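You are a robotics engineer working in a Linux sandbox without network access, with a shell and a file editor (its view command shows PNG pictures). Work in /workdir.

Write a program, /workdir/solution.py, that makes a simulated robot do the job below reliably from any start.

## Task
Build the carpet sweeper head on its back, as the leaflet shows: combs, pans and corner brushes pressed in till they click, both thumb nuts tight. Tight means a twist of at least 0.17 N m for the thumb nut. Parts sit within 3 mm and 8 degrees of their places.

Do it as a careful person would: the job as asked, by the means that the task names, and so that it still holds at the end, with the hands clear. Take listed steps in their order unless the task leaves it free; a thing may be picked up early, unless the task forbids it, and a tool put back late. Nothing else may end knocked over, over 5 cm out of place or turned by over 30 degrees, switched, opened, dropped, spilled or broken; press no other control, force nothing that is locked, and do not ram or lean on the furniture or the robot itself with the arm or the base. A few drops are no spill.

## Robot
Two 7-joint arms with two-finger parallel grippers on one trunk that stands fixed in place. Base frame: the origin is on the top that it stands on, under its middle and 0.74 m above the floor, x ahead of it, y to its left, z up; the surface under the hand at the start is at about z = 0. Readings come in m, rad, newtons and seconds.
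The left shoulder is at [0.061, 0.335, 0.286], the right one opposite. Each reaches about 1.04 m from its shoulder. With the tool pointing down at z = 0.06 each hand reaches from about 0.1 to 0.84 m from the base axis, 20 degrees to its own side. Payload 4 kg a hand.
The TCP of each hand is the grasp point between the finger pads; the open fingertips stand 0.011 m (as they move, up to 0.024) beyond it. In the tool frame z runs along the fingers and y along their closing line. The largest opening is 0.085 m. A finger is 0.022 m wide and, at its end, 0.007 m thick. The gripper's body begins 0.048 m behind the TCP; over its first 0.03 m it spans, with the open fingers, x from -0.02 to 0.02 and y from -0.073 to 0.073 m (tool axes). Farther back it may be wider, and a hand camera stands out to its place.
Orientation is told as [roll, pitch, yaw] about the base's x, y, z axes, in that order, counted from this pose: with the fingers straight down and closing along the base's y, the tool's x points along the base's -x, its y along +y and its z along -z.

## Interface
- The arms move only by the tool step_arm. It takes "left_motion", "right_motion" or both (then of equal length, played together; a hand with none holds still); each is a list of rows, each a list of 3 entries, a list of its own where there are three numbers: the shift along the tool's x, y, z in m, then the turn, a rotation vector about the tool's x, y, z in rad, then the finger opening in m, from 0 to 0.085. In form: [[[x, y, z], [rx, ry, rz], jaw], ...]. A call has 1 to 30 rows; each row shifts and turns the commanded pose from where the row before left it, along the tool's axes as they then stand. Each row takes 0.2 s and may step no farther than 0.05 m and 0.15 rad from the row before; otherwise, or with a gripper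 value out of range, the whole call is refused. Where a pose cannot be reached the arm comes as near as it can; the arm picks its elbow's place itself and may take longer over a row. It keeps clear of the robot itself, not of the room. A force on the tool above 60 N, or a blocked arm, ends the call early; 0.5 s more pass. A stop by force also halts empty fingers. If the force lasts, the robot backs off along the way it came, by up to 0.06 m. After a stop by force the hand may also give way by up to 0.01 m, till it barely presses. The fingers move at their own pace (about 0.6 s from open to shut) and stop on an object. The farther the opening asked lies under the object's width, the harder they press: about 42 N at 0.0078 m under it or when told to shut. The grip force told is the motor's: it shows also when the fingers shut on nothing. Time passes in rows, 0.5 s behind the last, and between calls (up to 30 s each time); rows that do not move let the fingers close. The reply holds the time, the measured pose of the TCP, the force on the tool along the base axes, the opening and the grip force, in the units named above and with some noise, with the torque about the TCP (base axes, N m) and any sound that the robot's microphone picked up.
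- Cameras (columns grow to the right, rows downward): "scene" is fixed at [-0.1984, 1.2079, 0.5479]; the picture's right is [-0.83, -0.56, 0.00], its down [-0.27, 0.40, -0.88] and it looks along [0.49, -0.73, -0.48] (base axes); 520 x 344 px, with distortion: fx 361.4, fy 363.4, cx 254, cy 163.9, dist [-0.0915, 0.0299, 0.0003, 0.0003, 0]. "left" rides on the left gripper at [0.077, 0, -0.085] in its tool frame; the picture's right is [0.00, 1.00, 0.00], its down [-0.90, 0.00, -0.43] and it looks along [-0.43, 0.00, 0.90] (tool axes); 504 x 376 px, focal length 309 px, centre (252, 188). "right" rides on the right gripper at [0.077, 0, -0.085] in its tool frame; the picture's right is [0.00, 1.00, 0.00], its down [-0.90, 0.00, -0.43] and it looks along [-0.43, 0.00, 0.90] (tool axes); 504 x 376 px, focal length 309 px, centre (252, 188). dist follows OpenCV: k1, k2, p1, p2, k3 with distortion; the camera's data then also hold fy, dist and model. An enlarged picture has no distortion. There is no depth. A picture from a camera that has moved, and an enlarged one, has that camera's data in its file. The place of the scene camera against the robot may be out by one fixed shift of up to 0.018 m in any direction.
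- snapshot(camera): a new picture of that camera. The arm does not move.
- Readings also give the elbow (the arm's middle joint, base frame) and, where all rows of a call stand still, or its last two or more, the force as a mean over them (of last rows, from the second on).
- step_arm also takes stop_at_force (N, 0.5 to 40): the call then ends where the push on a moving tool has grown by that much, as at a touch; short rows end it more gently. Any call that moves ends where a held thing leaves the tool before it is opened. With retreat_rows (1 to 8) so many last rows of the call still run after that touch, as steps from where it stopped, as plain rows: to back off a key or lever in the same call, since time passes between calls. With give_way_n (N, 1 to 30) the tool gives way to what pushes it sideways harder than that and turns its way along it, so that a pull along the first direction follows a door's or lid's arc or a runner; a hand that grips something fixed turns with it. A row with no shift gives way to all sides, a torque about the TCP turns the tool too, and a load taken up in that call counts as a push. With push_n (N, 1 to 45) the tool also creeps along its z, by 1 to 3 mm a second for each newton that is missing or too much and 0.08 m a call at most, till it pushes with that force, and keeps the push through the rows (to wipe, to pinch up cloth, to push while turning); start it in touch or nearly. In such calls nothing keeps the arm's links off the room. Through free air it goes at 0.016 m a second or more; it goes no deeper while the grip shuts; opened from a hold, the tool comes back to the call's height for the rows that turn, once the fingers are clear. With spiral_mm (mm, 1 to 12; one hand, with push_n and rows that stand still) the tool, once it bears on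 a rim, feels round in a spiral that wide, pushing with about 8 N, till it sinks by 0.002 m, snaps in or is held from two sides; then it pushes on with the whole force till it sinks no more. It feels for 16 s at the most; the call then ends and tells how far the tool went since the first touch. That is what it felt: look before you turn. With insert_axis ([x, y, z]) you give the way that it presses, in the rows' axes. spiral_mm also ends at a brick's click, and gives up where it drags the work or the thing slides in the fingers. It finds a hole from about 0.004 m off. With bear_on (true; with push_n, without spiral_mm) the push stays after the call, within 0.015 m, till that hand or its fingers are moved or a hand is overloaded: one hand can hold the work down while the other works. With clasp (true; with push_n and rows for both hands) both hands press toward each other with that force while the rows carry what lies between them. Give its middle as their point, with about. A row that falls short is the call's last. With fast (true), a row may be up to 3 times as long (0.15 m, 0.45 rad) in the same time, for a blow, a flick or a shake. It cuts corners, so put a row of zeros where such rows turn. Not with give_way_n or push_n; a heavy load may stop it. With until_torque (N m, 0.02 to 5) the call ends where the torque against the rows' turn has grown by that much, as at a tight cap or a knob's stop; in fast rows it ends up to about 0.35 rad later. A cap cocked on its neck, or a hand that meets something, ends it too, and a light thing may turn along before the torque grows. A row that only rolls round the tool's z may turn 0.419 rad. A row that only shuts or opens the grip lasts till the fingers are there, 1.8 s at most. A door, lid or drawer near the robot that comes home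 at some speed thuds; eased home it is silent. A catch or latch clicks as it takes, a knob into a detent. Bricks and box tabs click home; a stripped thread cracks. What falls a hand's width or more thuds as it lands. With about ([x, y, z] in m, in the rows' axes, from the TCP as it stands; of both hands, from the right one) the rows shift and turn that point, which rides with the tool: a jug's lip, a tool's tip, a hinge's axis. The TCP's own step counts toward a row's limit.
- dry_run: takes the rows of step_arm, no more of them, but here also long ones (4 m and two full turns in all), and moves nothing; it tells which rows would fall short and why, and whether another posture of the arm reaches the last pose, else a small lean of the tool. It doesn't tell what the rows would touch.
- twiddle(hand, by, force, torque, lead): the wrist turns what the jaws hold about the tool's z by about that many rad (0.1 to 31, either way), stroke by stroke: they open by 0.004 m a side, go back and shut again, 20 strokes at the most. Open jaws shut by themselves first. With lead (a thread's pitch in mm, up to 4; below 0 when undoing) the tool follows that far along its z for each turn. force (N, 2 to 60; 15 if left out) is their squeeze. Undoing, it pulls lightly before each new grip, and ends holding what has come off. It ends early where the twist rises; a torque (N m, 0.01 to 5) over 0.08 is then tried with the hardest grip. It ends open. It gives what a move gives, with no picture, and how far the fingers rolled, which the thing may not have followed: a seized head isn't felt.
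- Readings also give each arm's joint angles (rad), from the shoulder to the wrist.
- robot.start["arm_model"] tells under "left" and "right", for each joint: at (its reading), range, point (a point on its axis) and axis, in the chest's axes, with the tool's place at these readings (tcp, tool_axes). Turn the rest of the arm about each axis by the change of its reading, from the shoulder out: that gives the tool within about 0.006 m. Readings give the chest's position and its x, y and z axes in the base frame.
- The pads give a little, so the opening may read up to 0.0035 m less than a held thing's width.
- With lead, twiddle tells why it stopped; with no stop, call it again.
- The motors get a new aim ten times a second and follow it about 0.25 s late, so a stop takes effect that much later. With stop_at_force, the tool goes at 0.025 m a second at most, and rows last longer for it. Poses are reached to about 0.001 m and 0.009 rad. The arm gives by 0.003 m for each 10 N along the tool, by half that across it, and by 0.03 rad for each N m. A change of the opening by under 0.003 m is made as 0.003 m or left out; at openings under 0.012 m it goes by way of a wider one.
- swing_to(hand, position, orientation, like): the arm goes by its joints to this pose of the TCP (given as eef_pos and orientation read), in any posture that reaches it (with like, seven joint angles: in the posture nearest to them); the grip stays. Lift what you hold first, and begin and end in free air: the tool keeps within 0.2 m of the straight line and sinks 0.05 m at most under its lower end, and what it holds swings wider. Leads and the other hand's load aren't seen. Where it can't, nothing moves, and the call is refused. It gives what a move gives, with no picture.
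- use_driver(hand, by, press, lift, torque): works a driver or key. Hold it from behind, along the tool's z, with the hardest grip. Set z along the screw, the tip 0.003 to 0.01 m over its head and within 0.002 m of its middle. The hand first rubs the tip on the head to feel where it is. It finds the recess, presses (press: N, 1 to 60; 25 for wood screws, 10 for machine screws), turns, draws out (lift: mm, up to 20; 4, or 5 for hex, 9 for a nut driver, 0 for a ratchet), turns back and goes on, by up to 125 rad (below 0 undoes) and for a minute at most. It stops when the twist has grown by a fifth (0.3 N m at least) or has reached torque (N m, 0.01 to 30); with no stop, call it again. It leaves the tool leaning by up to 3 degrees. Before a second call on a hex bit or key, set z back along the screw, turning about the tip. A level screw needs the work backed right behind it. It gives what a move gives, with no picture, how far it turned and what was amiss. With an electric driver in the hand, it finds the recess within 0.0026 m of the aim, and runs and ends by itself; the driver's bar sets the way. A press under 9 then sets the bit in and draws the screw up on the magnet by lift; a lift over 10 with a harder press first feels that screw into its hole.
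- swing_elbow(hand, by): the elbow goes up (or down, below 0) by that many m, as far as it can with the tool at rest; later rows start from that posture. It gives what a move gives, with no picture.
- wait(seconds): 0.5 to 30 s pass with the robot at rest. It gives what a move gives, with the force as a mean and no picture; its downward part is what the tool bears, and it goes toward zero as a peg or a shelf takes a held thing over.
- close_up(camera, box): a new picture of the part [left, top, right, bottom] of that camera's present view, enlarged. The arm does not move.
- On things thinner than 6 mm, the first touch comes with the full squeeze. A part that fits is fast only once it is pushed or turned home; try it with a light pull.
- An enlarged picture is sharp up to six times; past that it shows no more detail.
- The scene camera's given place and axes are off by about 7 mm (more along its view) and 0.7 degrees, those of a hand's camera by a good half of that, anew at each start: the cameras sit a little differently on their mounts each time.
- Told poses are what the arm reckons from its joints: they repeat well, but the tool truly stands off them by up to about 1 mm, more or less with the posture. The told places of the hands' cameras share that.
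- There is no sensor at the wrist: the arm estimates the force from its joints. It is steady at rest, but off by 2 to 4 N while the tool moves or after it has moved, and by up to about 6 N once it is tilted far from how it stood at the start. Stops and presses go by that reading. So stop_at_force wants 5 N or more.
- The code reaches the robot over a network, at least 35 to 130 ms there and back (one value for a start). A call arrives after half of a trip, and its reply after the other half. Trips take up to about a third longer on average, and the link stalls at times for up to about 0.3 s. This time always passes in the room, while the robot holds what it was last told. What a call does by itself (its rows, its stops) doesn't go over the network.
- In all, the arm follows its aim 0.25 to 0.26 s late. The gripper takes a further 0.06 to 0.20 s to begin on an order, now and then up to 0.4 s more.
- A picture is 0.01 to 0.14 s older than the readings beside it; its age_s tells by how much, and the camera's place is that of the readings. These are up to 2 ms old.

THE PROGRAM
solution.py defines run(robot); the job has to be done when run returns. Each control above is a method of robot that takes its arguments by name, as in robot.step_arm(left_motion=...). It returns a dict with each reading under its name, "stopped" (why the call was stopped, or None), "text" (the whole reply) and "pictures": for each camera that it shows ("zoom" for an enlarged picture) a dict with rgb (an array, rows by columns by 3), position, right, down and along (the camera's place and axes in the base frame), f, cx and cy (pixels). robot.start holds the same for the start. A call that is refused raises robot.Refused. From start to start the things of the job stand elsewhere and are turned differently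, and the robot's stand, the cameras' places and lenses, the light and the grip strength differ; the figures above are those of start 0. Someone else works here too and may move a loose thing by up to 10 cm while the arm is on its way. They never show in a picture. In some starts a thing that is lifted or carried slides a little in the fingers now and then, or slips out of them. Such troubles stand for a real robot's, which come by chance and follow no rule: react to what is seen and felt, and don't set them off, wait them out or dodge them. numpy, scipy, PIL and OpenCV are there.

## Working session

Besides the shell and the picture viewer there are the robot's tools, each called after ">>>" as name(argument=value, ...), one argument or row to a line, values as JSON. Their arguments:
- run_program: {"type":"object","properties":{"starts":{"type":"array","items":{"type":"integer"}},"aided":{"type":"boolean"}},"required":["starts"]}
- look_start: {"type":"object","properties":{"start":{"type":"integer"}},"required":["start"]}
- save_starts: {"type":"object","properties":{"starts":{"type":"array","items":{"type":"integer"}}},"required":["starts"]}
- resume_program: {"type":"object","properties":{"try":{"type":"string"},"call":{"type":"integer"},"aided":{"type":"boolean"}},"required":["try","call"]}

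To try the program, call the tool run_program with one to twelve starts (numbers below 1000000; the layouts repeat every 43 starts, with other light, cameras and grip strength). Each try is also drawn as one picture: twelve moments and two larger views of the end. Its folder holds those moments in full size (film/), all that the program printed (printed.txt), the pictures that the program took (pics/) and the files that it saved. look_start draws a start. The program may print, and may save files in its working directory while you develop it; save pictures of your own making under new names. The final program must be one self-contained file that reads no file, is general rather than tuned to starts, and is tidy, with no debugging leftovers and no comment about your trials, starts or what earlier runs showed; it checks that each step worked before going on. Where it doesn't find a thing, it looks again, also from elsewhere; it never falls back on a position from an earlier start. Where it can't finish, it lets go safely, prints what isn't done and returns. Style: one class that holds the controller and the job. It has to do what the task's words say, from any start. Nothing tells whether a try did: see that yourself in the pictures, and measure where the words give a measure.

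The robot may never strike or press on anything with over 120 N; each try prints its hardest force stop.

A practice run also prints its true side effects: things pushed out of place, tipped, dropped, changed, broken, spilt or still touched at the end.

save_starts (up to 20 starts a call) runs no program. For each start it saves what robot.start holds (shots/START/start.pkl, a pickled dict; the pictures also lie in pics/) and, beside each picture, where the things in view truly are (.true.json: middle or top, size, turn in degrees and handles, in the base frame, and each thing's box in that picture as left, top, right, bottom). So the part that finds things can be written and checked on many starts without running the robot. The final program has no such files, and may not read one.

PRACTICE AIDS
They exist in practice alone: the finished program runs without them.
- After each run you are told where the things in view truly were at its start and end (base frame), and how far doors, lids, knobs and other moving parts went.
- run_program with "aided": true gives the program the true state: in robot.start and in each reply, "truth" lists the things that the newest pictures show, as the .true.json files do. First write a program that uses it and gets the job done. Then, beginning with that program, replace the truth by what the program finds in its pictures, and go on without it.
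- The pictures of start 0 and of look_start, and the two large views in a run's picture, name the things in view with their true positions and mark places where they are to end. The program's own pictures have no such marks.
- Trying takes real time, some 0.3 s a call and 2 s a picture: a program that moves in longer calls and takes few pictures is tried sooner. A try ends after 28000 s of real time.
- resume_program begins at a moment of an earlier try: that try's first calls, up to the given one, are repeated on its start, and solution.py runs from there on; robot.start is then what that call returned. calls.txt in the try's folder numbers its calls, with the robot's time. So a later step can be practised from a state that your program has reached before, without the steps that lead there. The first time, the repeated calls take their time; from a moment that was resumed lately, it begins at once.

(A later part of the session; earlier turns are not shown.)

```bash
cd /workdir && cat src/3_vision.py; 
```

```text
# ---------------------------------------------------------------- pictures

def make_view(picture, tool, mount, opening):
    image = cv2.GaussianBlur(picture["rgb"].astype(np.float32), (0, 0), 0.7)
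    return Record(image=image, tool=tool, camera=tool @ mount, f=picture["f"], masks={},
                  centre=np.array([picture["cx"], picture["cy"]]) - 0.5,
                  hand=(gripper(round(opening / MM)).shape, tool))


def project(view, points):
    local = (points - view.camera[:3, 3]) @ view.camera[:3, :3]
    return local[..., :2] / np.maximum(local[..., 2:], 0.01) * view.f + view.centre


def rays(view, pixels):
    flat = (pixels - view.centre) / view.f
    return np.c_[flat, np.ones(len(flat))] @ view.camera[:3, :3].T


def on_level(view, pixels, z):
    """Where the pixels' rays meet the level z."""
    way, eye = rays(view, pixels), view.camera[:3, 3]
    return eye + way * ((z - eye[2]) / np.minimum(way[:, 2:], -0.05))


def in_frame(view, pixels, border=3):
    return ((pixels > border) & (pixels < np.array(view.image.shape[1::-1]) - 1 - border)).all(-1)


def sample(image, pixels, outside=None):
    border = cv2.BORDER_REPLICATE if outside is None else cv2.BORDER_CONSTANT
    return cv2.remap(image, np.clip(pixels, -9, 9999).astype(np.float32), None, cv2.INTER_LINEAR,
                     borderMode=border, borderValue=outside or 0)


def covered(view, points, blockers, grow=1.2 * MM):
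    """Whether each point is hidden by one of the (shape, pose) pairs."""
    hidden = np.zeros(len(points), bool)
    for shape, frame in blockers:
        back = inv(frame)
        hidden |= crosses(shape, apply(back, points), apply(back, view.camera[:3, 3]), grow)
    return hidden


def depth_map(view, solids, grow=0.0):
    """For each pixel, the depth of the nearest of the (shape, pose) pairs; infinite where there is none."""
    rows, columns = view.image.shape[:2]
    grid = np.mgrid[1:rows:3, 1:columns:3][::-1].transpose(1, 2, 0)
    eye, ways = view.camera[:3, 3], rays(view, grid.reshape(-1, 2))
    depth = np.full(len(ways), np.inf)
    for shape, frame in solids:
        near = norm(np.cross(ways, frame[:3, 3] - eye), axis=1) < (shape.radius + grow) * norm(ways, axis=1)
        enter = passages(shape, apply(inv(frame), [eye]), apply(inv(frame), eye + ways[near]), grow)[0]
        depth[near] = np.minimum(depth[near], np.where(enter > 0, enter, np.inf).min(1))
    return cv2.resize(depth.reshape(grid.shape[:2]).astype(np.float32), (columns, rows),
                      interpolation=cv2.INTER_NEAREST)


def colour_mask(view, colour):
    """1 where the picture has that colour, 0 where it has not, and NaN behind the fingers."""
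    if not view.masks:
        image = view.image
        light = image.max(2)
        plain = (light - image.min(2) < 0.3 * light) & (light > 0.7 * np.percentile(light, 70))
        grey = np.median(image[plain], axis=0) if plain.sum() > 500 else np.full(3, 140.0)
        tint = (image / grey).astype(np.float32)
        hue, strength, value = cv2.split(cv2.cvtColor(tint, cv2.COLOR_RGB2HSV))
        vivid = strength * value > 0.05
        around, around_lit = (cv2.morphologyEx(cv2.blur(shade, (3, 3)), cv2.MORPH_CLOSE, patch(view, 0.045))
                              for shade in (value, np.where(strength > 0.5, np.maximum(value, 0.8), value)))
        red = vivid & ((hue < 14) | (hue > 340)) & (strength > 0.38)
        green = (hue > 75) & (hue < 170) & (strength > 0.17) & (strength * value > 0.035)
        excess_green, nearby = np.maximum(tint[..., 1] - tint[..., [0, 2]].max(2), 0), np.ones((11, 11))
        fingers = np.isfinite(depth_map(view, [view.hand], 1.5 * MM))
        masks = {
            "red": red | (strength > 0.3) & cv2.morphologyEx(np.uint8(red), cv2.MORPH_CLOSE, patch(view, 0.12)),
            "yellow": vivid & (hue > 36) & (hue < 68) & (strength > np.clip(1.5 - value, 0.16, 0.55)),
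            "wood": vivid & (hue > 15) & (hue < 43) & (strength > 0.27),
            "green": green,
            "greenness": 1.5 * excess_green / (cv2.dilate(excess_green, nearby)
                                               + 0.06 * cv2.dilate(value, nearby) + 0.01),
            "tufted": cv2.morphologyEx(green | speckled(view, value, strength < 0.45, green),
                                       cv2.MORPH_CLOSE, disc(view, 0.008)),
            "blue": vivid & (hue > 195) & (hue < 235) & (strength > 0.38),
            "dark": (value < 0.62 * around_lit) & (strength < 0.45),
            "inked": (strength > 0.3) | (value < 0.6 * around),
            "bare": (strength < 0.22) & (value > 0.7 * around),
            "bristly": solidified((mottling(value, disc(view, 0.007), 0.02) > 0.22)
                                  & (hue > 8) & (hue < 42) & (strength > 0.25),
                                  disc(view, 0.005), disc(view, 0.014)),
            "grey": solidified(edged(view, value) & (strength < 0.22) & (value > 0.25 * around),
                               disc(view, 0), disc(view, 0.007))}
        view.masks = {name: np.where(fingers, np.nan, mask).astype(np.float32) for name, mask in masks.items()}
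    return view.masks[colour]


def patch(view, width, form=cv2.MORPH_RECT):
    """A square of pixels that is about that wide on the table."""
    return cv2.getStructuringElement(form, (max(3, int(width * view.f / view.camera[2, 3]) | 1),) * 2)


def disc(view, width):
    return patch(view, width, cv2.MORPH_ELLIPSE)


def speckled(view, value, pale, body):
    """Where the picture is speckled as by tufts of bristles, on a body or not; from afar they show as corners only."""
    if view.camera[2, 3] > 0.31:
        speckle = np.sqrt(np.abs(cv2.cornerMinEigenVal(value, 5))) > 0.028 * (cv2.blur(value, (5, 5)) + 0.05)
        return cv2.erode(cv2.morphologyEx(np.uint8(speckle & pale), cv2.MORPH_OPEN, disc(view, 0.016)), disc(view, 0))
    least = np.where(cv2.dilate(np.uint8(body), disc(view, 0.036)), 0.1, 0.2)
    tufts = pale & (mottling(value, disc(view, 0.005), 0.07) > least)
    return solidified(tufts | body, disc(view, 0.003), disc(view, 0.01))


def mottling(value, grain, floor):
    """How strongly light and dark alternate within the size of that grain."""
    high, low = (cv2.morphologyEx(value, way, grain) for way in (cv2.MORPH_CLOSE, cv2.MORPH_OPEN))
    return (high - low) / (high + floor)


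def edged(view, value):
    """Where sharp edges lie close together, as they do on a wheel but not on the table of the same colour."""
    detail = np.abs(value - cv2.GaussianBlur(value, (0, 0), 1.6))
    sharp = detail > np.maximum(0.022 * (value + 0.15), 5 * np.percentile(detail, 35))
    return cv2.erode(solidified(sharp, disc(view, 0.014), disc(view, 0.008)), np.ones((3, 3)))


def solidified(mask, gaps, specks):
    """The mask with gaps of one size filled and specks of another taken away."""
    return cv2.morphologyEx(cv2.morphologyEx(np.uint8(mask), cv2.MORPH_CLOSE, gaps), cv2.MORPH_OPEN, specks)


def search(score, spread, count=1000, rounds=4):
    """Random search around zero that narrows down on the best trials; score(trials, fineness)."""
    random = np.random.default_rng(1)
    best = np.zeros((1, len(spread)))
    for k in range(rounds):
        noise = random.normal(size=(count, len(spread))) * spread * (0.6 * 0.45 ** k if k else 1.2)
        trials = np.r_[best, best[random.integers(len(best), size=count)] + noise]
        scores = score(trials, 0.5 ** k)
        best = trials[np.argsort(-scores)[:max(3, 24 >> k)]]
    return best[0], scores.max()


def visible_edges(shape, frame, view, blockers, outline):
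    """Points on the edges of a solid or a tracing that are in sight, and the direction across each edge."""
    eye = apply(inv(frame), view.camera[:3, 3])
    is_tracing = not hasattr(shape, "middle")
    points, tangents = (shape.points, shape.tangents) if is_tracing else edges_seen(shape, eye)
    keep = in_frame(view, project(view, apply(frame, points)))
    keep[keep] = ~covered(view, apply(frame, points[keep]), blockers)
    points, across = points[keep], np.cross(tangents[keep], points[keep] - eye)
    across /= norm(across, axis=1, keepdims=True) + 1e-12
    if outline and not is_tracing:
        ahead, back = (crosses(shape, points + s * 0.7 * MM * across, eye, behind=True) for s in (1, -1))
        points, across = points[ahead != back], (across * np.where(ahead, -1, 1)[:, None])[ahead != back]
    return apply(frame, points), across @ frame[:3, :3].T


def edge_model(shape, frame, view, about, blockers, outline):
    """The model's visible edge points in the picture: pixels, normals, their change with the pose, px per m."""
    world, across = visible_edges(shape, frame, view, blockers, outline)
    normals = (across @ view.camera[:3, :3])[:, :2]
    length = norm(normals, axis=1, keepdims=True) + 1e-9
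    scale = view.f / ((world - view.camera[:3, 3]) @ view.camera[:3, 2:3]) / length
    local = across @ about[:3, :3]
    slopes = np.c_[local, np.cross(apply(inv(about), world), local)] * scale
    return project(view, world), normals / length, slopes, scale[:, 0]


def edge_profiles(image, pixels, normals, offsets):
    """Contrast across each edge point at these offsets; in a mask, the fall from inside to outside."""
    image = image if image.ndim == 3 else cv2.GaussianBlur(image, (3, 3), 0.8)
    step = offsets[1] - offsets[0]
    line = np.r_[offsets[0] - step, offsets, offsets[-1] + step]
    spots = pixels[:, None] + line[:, None] * normals[:, None]
    along = (normals[:, ::-1] * [1, -1])[:, None]
    values = sum(sample(image, spots + k * along) for k in (-1.7, 0, 1.7)) / 3
    fall = values[:, :-2] - values[:, 2:]
    return norm(fall, axis=2) if image.ndim == 3 else 60 * np.maximum(np.nan_to_num(fall), 0)


def edge_peaks(image, pixels, normals):
    """Strength and offset of the edges that cross each normal near its point."""
    offsets = np.arange(-7, 7.1, 0.5)
    contrast = edge_profiles(image, pixels, normals, offsets)
    left, middle, right = contrast[:, :-2], contrast[:, 1:-1], contrast[:, 2:]
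    return (middle * ((middle >= left) & (middle >= right) & (middle > 3)),
            offsets[1:-1] + 0.25 * (right - left) / np.maximum(2 * middle - left - right, 1e-3))


def nearest_edges(peaks, places, expected, slack):
    """For each point, the strength of the best edge near the expected offset, and how far it lies from there."""
    misses = np.clip(places - expected[:, None], -20, 20)
    pick = np.arange(len(peaks)), (np.sqrt(peaks) * np.exp(-(misses / slack[:, None]) ** 2)).argmax(1)
    return peaks[pick], np.where(peaks[pick] > 0, misses[pick], 0)


def trace(shape, frame, view, blockers):
    """A tracing of a thing: all the edges that the picture shows on it, laid onto its solid."""
    slopes = np.stack([cv2.Sobel(view.image, -1, 1, 0), cv2.Sobel(view.image, -1, 0, 1)], -1)
    rows, columns = np.nonzero(cv2.Canny(*np.moveaxis(slopes, -1, 0).astype(np.int16).copy(), 25, 50, L2gradient=True))
    pixels, slopes = np.c_[columns, rows].astype(float), slopes[rows, columns]
    normals = slopes[np.arange(len(rows)), norm(slopes, axis=2).argmax(1)]
    normals /= norm(normals, axis=1, keepdims=True)
    misses = nearest_edges(*edge_peaks(view.image, pixels, normals), 0 * rows, 1 + 0 * rows)[1]
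    way, eye = rays(view, pixels + misses[:, None] * normals), view.camera[:3, 3]
    depth = np.fmin.reduce(passages(shape, apply(inv(frame), [eye]), apply(inv(frame), eye + way), 0.6 * MM)[0], 1)
    points, tangents = eye + way * depth[:, None], np.cross(way, normals @ view.camera[:3, :2].T)
    keep = np.isfinite(depth) & (np.abs(misses) < 1)
    keep[keep] = ~covered(view, points[keep], [view.hand, *blockers])
    return Record(points=apply(inv(frame), points[keep]), tangents=tangents[keep] @ frame[:3, :3])


def align(shape, frame, views, spread, about=None, blockers=(), colour=None):
    """Fit a model's edges to one picture or several, or its outline to where they show a colour.

    spread is the doubt about the pose: three shifts and three turns in the frame about.
    Gives the fitted pose and the share of the model's edge points that lie on an edge (NaN if too few show).
    Edges in the rarest direction count extra, so that the ends of a long part hold it lengthwise.
    """
    about = pose(frame[:3, 3]) if about is None else about
    images = [colour_mask(view, colour) if colour else view.image for view in views]
    spread, change, share = np.array(spread, float), np.zeros(6), 0.0

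    def moved():
        return about @ pose(change[:3], change[3:]) @ inv(about) @ frame

    for doubt in (1.0, 0.25, 0.0):
        models = [edge_model(shape, moved(), view, about, [view.hand, *blockers], bool(colour)) for view in views]
        scans = [(image, *model[:2]) for image, model in zip(images, models) if len(model[0])]
        _, normals, slopes, scale = map(np.concatenate, zip(*models))
        if len(normals) < 15:
            return frame, np.nan
        rare = (normals @ np.linalg.eigh(normals.T @ normals)[1][:, 0]) ** 4 + 1e-9
        weights = 1 + rare / rare.mean()
        if np.percentile(norm(slopes * spread * doubt, axis=1), 90) > 1:
            change += best_overlay(scans, slopes, weights, spread, doubt, change)
        if doubt < 1:
            change, hits = snap_to_edges(scans, slopes, scale, spread, change)
            share = np.average(hits, weights=weights)
    return moved(), share


def best_overlay(scans, slopes, weights, spread, doubt, change):
    """The change of pose that lays the most edge points on contrast."""
    some = slice(None, None, 1 + len(slopes) // 500)
    slopes, weights = slopes[some], np.float32(weights[some] / weights[some].sum())
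    wander = np.percentile(norm(slopes * spread * doubt, axis=1), 90)
    step = max(1.0, wander / 20)
    count = int(3 * wander / step) + 4
    contrast = np.vstack([edge_profiles(*scan, step * np.arange(-count, count + 1)) for scan in scans])[some]
    contrast = (contrast / (contrast + 25)).astype(np.float32)
    starts = np.arange(len(slopes)) * (2 * count + 1)

    def score(trials, fineness):
        width = int(0.3 * wander * fineness / step) | 1
        table = cv2.blur(cv2.dilate(contrast, np.ones((1, width), np.uint8)), (width, 1))
        table[:, [0, -1]] = 0
        index = np.clip(trials @ slopes.T / step + count + 0.5, 0, 2 * count).astype(int)
        return table.ravel()[index + starts] @ weights - 0.003 * (((change + trials) / spread) ** 2).sum(1)

    return search(score, spread * doubt)[0]


def snap_to_edges(scans, slopes, scale, spread, start):
    """Robust least squares on the nearest strong edges. Gives the change of pose, and which points lie on an edge."""
    peaks, places = map(np.vstack, zip(*(edge_peaks(*scan) for scan in scans)))
    tolerance = np.maximum(0.7, 0.3 * MM * scale)
    change = start.copy()
    for slack in (3, 2, 1.5, 1, 1, 1):
        strength, miss = nearest_edges(peaks, places, slopes @ (change - start), 2 * slack * tolerance)
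        weight = strength / (strength + 10) / (1 + (miss / (slack * tolerance)) ** 2) / tolerance ** 2
        weight *= min(1, 150 / len(slopes))
        change += np.linalg.solve((slopes.T * weight) @ slopes + np.diag(spread ** -2),
                                  slopes.T @ (weight * miss) - change / spread ** 2)
    return change, (strength > 5) & (np.abs(miss) < 1.5 * tolerance)
```

```bash
cd /workdir && cat src/4_finding.py; 
```

```text
# ---------------------------------------------------------------- finding things

COLOURS = {"housing": "red", "rack": "wood", "cradle": "wood", "comb": "yellow", "pan": "blue", "wheel": "grey",
           "roller": "bristly", "guard": "dark", "nut": "yellow", "brush": "tufted"}
TILTS = {"comb": (0, 1.728), "brush": (0, PI / 2, PI), "nut": (0, PI / 2, PI)}
ALIKE = {"comb": ("nut",), "nut": ("comb",), "wheel": ("guard", "brush"), "guard": ("wheel",)}
ON_TABLE = (0.004, 0.004, 0.0005, 0.003, 0.003, 0.03)
PROPPED = (0.002, 0.002, 0.002, 0.05, 0.05, 0.05)


def new_thing(kind, frame, base=None, seat=None, lost=False, propped=False):
    """A thing on the table, on a base or propped anyhow; with its seat, and the places where it was missed."""
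    return Record(kind=kind, frame=frame, base=base, seat=seat, lost=lost, propped=propped, mistaken=[])


def resting(kind, tilt=0.0):
    """The pose of a thing that rests on the table at the origin, tipped about its x."""
    points = apply(spin(x=tilt), SKINS[kind])
    low, high = points.min(0), points.max(0)
    return shift(0, -(low[1] + high[1]) / 2, -low[2]) @ spin(x=tilt)


def levelled(kind, frame):
    """The resting pose nearest to that pose."""
    rest = max((resting(kind, s * tilt) for tilt in TILTS.get(kind, [0]) for s in BOTH),
               key=lambda rest: rest[2, :3] @ frame[2, :3])
    return upright(frame @ inv(rest)) @ rest


def laid_flat(kind, frame):
    """The resting pose that a part at that pose, or at one that looks the same, is nearest to."""
    return min((levelled(kind, same) for same in frame @ SYMMETRIES[kind]), key=lambda flat: apart(kind, flat, frame))


def apart(kind, a, b):
    """How far a part at one pose stands out from itself at another."""
    return distance(BULKS[kind], apply(inv(a) @ b, SKINS[kind][::7])).max()


def contents(kind, frame):
    """Kind and pose of the parts that a full holder bears."""
    if kind == "rack":
        return [("wheel", frame @ shift(x * MM, 0, 0.030)) for x in RACK_SLOTS]
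    return [("roller", frame @ shift(0, s * 0.036, 0.028)) for s in BOTH if kind == "cradle"]


def placed(trials, points):
    """The points, turned and shifted on the table by each trial (x, y, yaw)."""
    flat = (points[:, 0] + 1j * points[:, 1]) * np.exp(1j * trials[:, 2:]) + trials[:, :1] + 1j * trials[:, 1:2]
    return np.stack([flat.real, flat.imag, np.broadcast_to(points[:, 2], flat.shape)], -1)


def coverage(views, colour, points):
    """For each set of points, the share of their sightings that show the colour."""
    total = count = 0
    for view in views:
        values = sample(colour_mask(view, colour), project(view, points), outside=np.nan)
        total, count = total + np.nansum(values, -1), count + np.isfinite(values).sum(-1)
    return total / np.maximum(count, 0.8 * points.shape[-2])


def best_places(views, colour, inside, outside, trials, spread, offsets):
    """Near the best trial, with each of the offsets, the place where only the inside points show the colour."""
    def score(some):
        return coverage(views, colour, placed(some, inside)) - 0.7 * coverage(views, colour, placed(some, outside))

    for start in trials[score(trials).argmax()] + offsets:
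        change, best = search(lambda some, _: score(start + some), np.array(spread), count=200)
        x, y, yaw = start + change
        yield pose((x, y, 0), (0, 0, yaw)), best


@lru_cache(maxsize=None)
def probes(kind, tilt):
    """Points within a resting thing, and points on the table around it."""
    rest, shape = resting(kind, tilt), SHAPES[kind]
    reach = shape.radius + 0.02
    ground = np.random.default_rng(0).uniform((-reach, -reach, 0), (reach, reach, 0), (4000, 3))
    outline = apply(rest, SKINS[kind])[:, :2]
    away = cKDTree(outline).query(ground[:, :2])[0]
    return apply(rest, shape.filling), ground[(away > 0.004) & (away < 0.011)][:60]


def shown_share(view, points):
    """The share of the points that lie in the picture and not behind the fingers."""
    return np.isfinite(sample(colour_mask(view, "red"), project(view, points)[None], outside=np.nan)).mean()


def sightings(kind, views, tilts, others, near=None, within=0.0):
    """Things of a kind that rest on the table beside the others, the likeliest first.

    With near, only those within that distance of this pose.
    """
    shape, colour, random, found = SHAPES[kind], COLOURS[kind], np.random.default_rng(2), []
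    size = np.sort(shape.high - shape.low)
    for view in views:
        mask = cv2.morphologyEx(np.uint8(colour_mask(view, colour) == 1), cv2.MORPH_CLOSE,
                                patch(view, 0.018 if kind == "rack" else 0.004))
        count, labels, stats, _ = cv2.connectedComponentsWithStats(mask)
        areas = stats[:, cv2.CC_STAT_AREA] * (view.camera[2, 3] / view.f) ** 2 / (size[1] * size[2])
        for label in np.flatnonzero((areas > 0.08) & (areas < 12) & (np.arange(count) > 0)):
            pixels = random.permutation(np.argwhere(labels == label)[:, ::-1])[:500]
            spots = on_level(view, pixels, size[0] / 2)
            spots = spots[~covered(view, spots, bulks(others), grow=0.002)]
            if near is not None:
                spots = spots[norm(spots[:, :2] - near[:2, 3], axis=1) < within + shape.radius]
            for _ in range(3):
                spots = spots[~covered(view, spots, bulks(found), grow=0.006)]
                if areas[label] * len(spots) < (0.2 if areas[label] > 0.5 else 0.06) * len(pixels):
                    break
                thing = max((fit for tilt in tilts for fit in fit_blob(kind, views, tilt, spots, random)),
                            key=lambda fit: fit.quality, default=None)
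                if thing is None or thing.quality < 0.3:
                    break
                found.append(thing)
    found = [thing for thing in found if near is None or gap(thing.frame, near) < within]
    found = [thing for thing in found if stands_free(thing, views, others)]
    found.sort(key=lambda thing: -thing.quality)
    return [a for k, a in enumerate(found) if not any(overlap(a, b) for b in found[:k])]


def stands_free(thing, views, others):
    """Whether a sighting is more than a piece of some other thing."""
    points = apply(thing.frame, SHAPES[thing.kind].filling)
    return not any(overlap(thing, other, -0.002) for other in others) and any(
        shown_share(view, points) > 0.3 and covered(view, points, bulks(others)).mean() < 0.5 for view in views)


def overlap(a, b, grow=0.004):
    points = apply(inv(b.frame) @ a.frame, SHAPES[a.kind].filling)
    return np.mean(distance(BULKS[b.kind], points) < grow) > 0.15


def bulks(things):
    return [(BULKS[thing.kind], thing.frame) for thing in things]


def fit_blob(kind, views, tilt, spots, random):
    """Lay a resting thing over the spots of a coloured blob, in each way that gives about the same outline."""
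    shape, colour = SHAPES[kind], COLOURS[kind]
    shares = [shown_share(view, spots) for view in views]
    views = [views[k] for k in np.argsort(shares)[::-1][:3] if shares[k] > 0]
    trials = np.c_[spots[random.integers(len(spots), size=700), :2], random.uniform(-PI, PI, 700)]
    turns = (0, PI / 2) if kind == "housing" else (0, PI) if 0 < tilt < PI else (0,)
    for place, score in best_places(views, colour, *probes(kind, tilt), trials,
                                    (0.15 * shape.radius,) * 2 + (0.12,), np.outer(turns, (0, 0, 1))):
        if score > 0.35:
            frame = place @ resting(kind, tilt)
            shown = [shown_share(view, apply(frame, shape.filling)) for view in views]
            fits = [measure(kind, frame, view, 2.5, [(SHAPES[part], at) for part, at in contents(kind, frame)])
                    for view, share in zip(views, shown) if share >= 0.9 * max(shown)]
            frame, quality = max(fits, key=lambda fit: np.nan_to_num(fit[1]))
            yield Record(kind=kind, frame=frame, quality=np.nan_to_num(quality) * likeness(kind, frame, views))


def measure(kind, frame, view, doubt, blockers):
    """Fit a resting thing, first to its colour's outline and then to its edges; gives pose and share of edges."""
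    spread = np.multiply(ON_TABLE, (doubt, doubt, 1, 1, 1, doubt))
    frame, outline = align(BULKS[kind], frame, [view], spread, None, blockers, COLOURS[kind])
    frame, edges = fit_edges(kind, frame, [view], np.multiply(ON_TABLE, 0.5), blockers)
    weight = {"wheel": 0, "roller": 0, "housing": 0.3}.get(kind, 0.5)
    return frame, edges if np.isnan(outline) else weight * outline + (1 - weight) * edges


def fit_edges(kind, frame, views, spread, blockers, about=None):
    """Fit a thing to its edges; a brush to the outline of its green body or, where its tufts hide that, to theirs."""
    if kind != "brush":
        return align(SHAPES[kind], frame, views, spread, about, blockers)
    eyes = apply(inv(frame), [view.camera[:3, 3] for view in views])
    oblique = [view for view, eye in zip(views, eyes) if eye[2] < 0.96 * norm(eye)]
    if oblique:
        return align(SHAPES[kind], frame, oblique, spread, about, blockers, "greenness")
    return align(BULKS[kind], frame, views, spread, about, blockers, "tufted")


def best_fit(kind, guesses, view, blockers, about=None, margin=0.0):
    """Of the fits from several guesses, each a pose and its spread, the one that has the most edges in place.

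    A later guess has to win by that margin.
    """
    fits = [fit_edges(kind, frame, [view], spread, blockers, about) for frame, spread in guesses]
    return fits[max(range(len(fits)), key=lambda k: fits[k][1] - margin * k)]


def likeness(kind, frame, views):
    """How well the colours within a thing's outline bear it out, from 0 to 1."""
    filling = apply(frame, SHAPES[kind].filling)[None]
    share = coverage(views, COLOURS[kind], filling)[0]
    if kind == "brush":
        share *= min(1, 0.6 + 4 * max(coverage([view], "green", filling)[0] for view in views))
        share *= min(1, 1.3 - coverage(views, "dark", filling)[0])
    return share


def evidence(kind, view, things):
    """What a picture shows of that kind's colour beside the known things, in blobs, and how far these things are."""
    alike = [thing for thing in things if thing.kind not in SHAPES or thing.kind in (kind, *ALIKE.get(kind, ()))]
    known = solidified(np.isfinite(depth_map(view, bulks(alike), 0.002)), disc(view, 0.02), disc(view, 0))
    mask = np.where(known, np.nan, colour_mask(view, COLOURS[kind]))
    count, labels = cv2.connectedComponents(solidified(mask == 1, disc(view, 0.004), disc(view, 0)))
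    size = np.sort(SHAPES[kind].high - SHAPES[kind].low)
    blobs = [np.argwhere(labels == label)[:, ::-1] for label in range(1, count)]
    blobs = [blob for blob in blobs if len(blob) * (view.camera[2, 3] / view.f) ** 2 > 0.1 * size[0] * size[2]]
    return Record(view=view, mask=mask, blobs=blobs, depth=np.minimum(depth_map(view, bulks(things), -0.001), 9),
                  outside=cv2.distanceTransform(np.uint8(mask == 0), cv2.DIST_L2, 3))


def blob_near(seen, point, reach):
    """The pixels of those blobs whose middles lie about within reach of a point."""
    eye = seen.view.camera[:3, 3]
    away = np.array([norm(blob.mean(0) - project(seen.view, point)) * norm(point - eye) / seen.view.f
                     for blob in seen.blobs])
    return np.vstack([np.zeros((0, 2))] + [blob for blob, far in zip(seen.blobs, away) if far < reach])


def misfit(kind, frames, seen, blob, tolerance):
    """For each pose, how much of the part would show where its colour doesn't, plus how much of the blob is left."""
    view, cloud = seen.view, SHAPES[kind].filling
    points = cloud @ frames[:, :3, :3].transpose(0, 2, 1) + frames[:, None, :3, 3]
    pixels, depth = project(view, points).astype(np.float32), (points - view.camera[:3, 3]) @ view.camera[:3, 2]
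    scale = depth.mean(1, keepdims=True) / view.f / tolerance
    astray = sample(seen.outside, pixels, outside=0) * (depth < sample(seen.depth, pixels)) * scale
    some = blob[::1 + len(blob) // 50].astype(np.float32)
    spare = np.sqrt(np.maximum(((pixels ** 2).sum(2)[..., None] - 2 * pixels @ some.T).min(1)
                               + (some ** 2).sum(1), 0)) * scale
    return (2 * (astray / (1 + astray)).mean(1) + (spare / (3 + spare)).sum(1) / max(1, len(some))
            + np.maximum(0.001 - points[..., 2].min(1), 0) / (10 * tolerance))


def outlined(kind, sights, starts, rounds):
    """From these poses, narrow down on the one at which a part best covers the blobs of (evidence, blob) pairs."""
    random, shape = np.random.default_rng(4), SHAPES[kind]
    middle, frames = shift(*shape.filling.mean(0)), starts
    extent = norm(np.cross(np.eye(3)[:, None], shape.filling - middle[:3, 3]), axis=2).max(1)
    for step in 0.0008 * 1.45 ** np.arange(rounds)[::-1]:
        costs = sum(misfit(kind, frames, *sight, 2 * step) for sight in sights)
        frames = frames[np.argsort(costs)[:3 + int(2500 * step)]]
        noise = np.tile(np.eye(4), (400, 1, 1))
        noise[:, :3, :3] = Rotation.from_rotvec(random.normal(size=(400, 3)) * step / extent).as_matrix()
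        noise[:, :3, 3] = random.normal(size=(400, 3)) * 0.6 * step
        frames = np.r_[frames, random.choice(frames, 400) @ middle @ noise @ inv(middle)]
    return frames[0]


def first_guesses(kind, point):
    """Poses of a part around a point, half of them nearly level."""
    random, shape = np.random.default_rng(5), SHAPES[kind]
    angles = random.uniform(-PI, PI, (2000, 3))
    angles[:1000, :2] = np.round(angles[:1000, :2] * (2 / PI, 0.3)) * PI / 2
    frames = np.tile(np.eye(4), (len(angles), 1, 1))
    frames[:, :3, :3] = Rotation.from_euler("xyz", angles).as_matrix()
    frames[:, :3, 3] = point + random.normal(size=angles.shape) * (0.2 * shape.radius, 0.2 * shape.radius, 0.015)
    return frames @ shift(*-shape.filling.mean(0))


def agreement(kind, frame, sights):
    """How well a part at that pose and the blobs cover each other, from 0 to 1."""
    shares, shape = [], SHAPES[kind]
    for seen, blob in sights:
        view, points = seen.view, apply(frame, shape.filling)
        pixels, eye = project(view, points)[None], view.camera[:3, 3]
        shown = (points - eye) @ view.camera[:3, 2] < sample(seen.depth, pixels)[0]
        inside = sample(seen.mask.astype(np.float32), pixels, outside=np.nan)[0, shown]
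        ends = apply(inv(frame), eye + rays(view, blob[::1 + len(blob) // 200]))
        explained = crosses(BULKS[kind], ends, apply(inv(frame), eye), 0.0015)
        shares.append((np.nansum(inside) / max(15, np.isfinite(inside).sum(), 0.7 * len(inside)),
                       explained.sum() / max(1, len(ends))))
    return np.mean(shares, axis=0).prod()


def strays(kind, view, things):
    """Places where a picture may show a part of that kind that is none of the things, each with its likelihood."""
    seen = evidence(kind, view, things)
    for blob in sorted(seen.blobs, key=len, reverse=True)[:8]:
        point = on_level(view, blob, 0.025).mean(0)
        sights = [(seen, blob_near(seen, point, 0.1 if kind == "roller" else 0.002))]
        frame = outlined(kind, sights, first_guesses(kind, point)[::2], 6)
        edges = fit_edges(kind, frame, [view], np.multiply(PROPPED, 2), bulks(things))[1]
        yield Record(frame=pose(point), quality=(np.nan_to_num(edges) + agreement(kind, frame, sights)) / 2)


def identify(kind, views, point, things, niches):
    """The pose of a part near a point, from close pictures: lying on the table, in one of the niches, or propped."""
    def refined(frame, propped):
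        spread = np.multiply(PROPPED, 1.5) if propped else ON_TABLE
        frame = fit_edges(kind, frame, views, spread, bulks(things))[0]
        option = new_thing(kind, frame if propped else levelled(kind, frame), propped=propped)
        edges = [fit_edges(kind, option.frame, [view], np.divide(spread, 4), bulks(things))[1] for view in views]
        sunk = np.mean(clearance(apply(option.frame, SKINS[kind]), things) < -0.001)
        option.quality = (np.mean(np.nan_to_num(edges)) + agreement(kind, option.frame, sights)) / 2 - 2 * sunk
        option.rank = (option.quality + 0.02 * option.frame[2, 2] - 0.06 * propped
                       + right_way_up(kind, option.frame, views))
        return option

    shape, middle, options = SHAPES[kind], shift(*SHAPES[kind].filling.mean(0)), []
    sights = [(seen, blob_near(seen, point, shape.radius + 0.012))
              for seen in (evidence(kind, view, things) for view in views)]
    rough = outlined(kind, sights, first_guesses(kind, point), 9)
    for turn in VARIANTS[kind]:
        frame = outlined(kind, sights, (rough @ middle @ turn @ inv(middle))[None], 1 if kind == "wheel" else 5)
        options.append(refined(max(frame @ FLIPS[kind], key=lambda flipped: flipped[2, 2]), True))
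        options.append(refined(laid_flat(kind, options[-1].frame), False))
    options += [refined(niche.frame, True) for niche in niches if gap(niche.frame @ middle, rough @ middle) < 0.02]
    best = max(options, key=lambda option: option.rank)
    found = min((niche for niche in niches if niche.base and apart(kind, niche.frame, best.frame) < 0.0022),
                key=lambda niche: apart(kind, niche.frame, best.frame), default=best)
    found.quality = best.quality
    return found


def right_way_up(kind, frame, views):
    """A bonus for a brush whose body lies where the green is; it shows mostly green only from below."""
    if kind != "brush":
        return 0
    filling = SHAPES[kind].filling
    body, tufts = (coverage(views, "green", apply(frame, filling[side * (filling[:, 2] - 0.01) > 0])[None])[0]
                   for side in BOTH)
    return 0.3 * (body - tufts + frame[2, 2] * (0.65 - (body + tufts) / 2))


def find_leaflet(views, housing):
    """The leaflet stands behind the housing; its nine red drawings give its place."""
    def face(across, up):
        return np.array([(-0.097 + 0.55 * u, a, 0.835 * u) for a in across for u in up])

    columns = (-0.135, 0, 0.135)
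    drawings = face([y + d for y in columns for d in (-0.025, 0, 0.025)],
                    [u + d for u in (0.047, 0.122, 0.214) for d in (-0.008, 0.008)])
    margins = np.r_[face((-0.205, -0.069, 0.069, 0.205), np.linspace(0.01, 0.26, 8)),
                    face(np.linspace(-0.2, 0.2, 9), (0.003, 0.085, 0.17, 0.27))]
    behind = np.add((*housing[:2, 3], 0), (0.31, 0, 0))
    trials = np.random.default_rng(3).uniform(-1, 1, (3000, 3)) * (0.15, 0.15, 0.5) + behind
    fits = best_places(views, "inked", drawings, margins, trials, (0.02, 0.02, 0.08), np.outer(columns, (0, 1, 0)))
    return max(fits, key=lambda fit: fit[1])[0]
```

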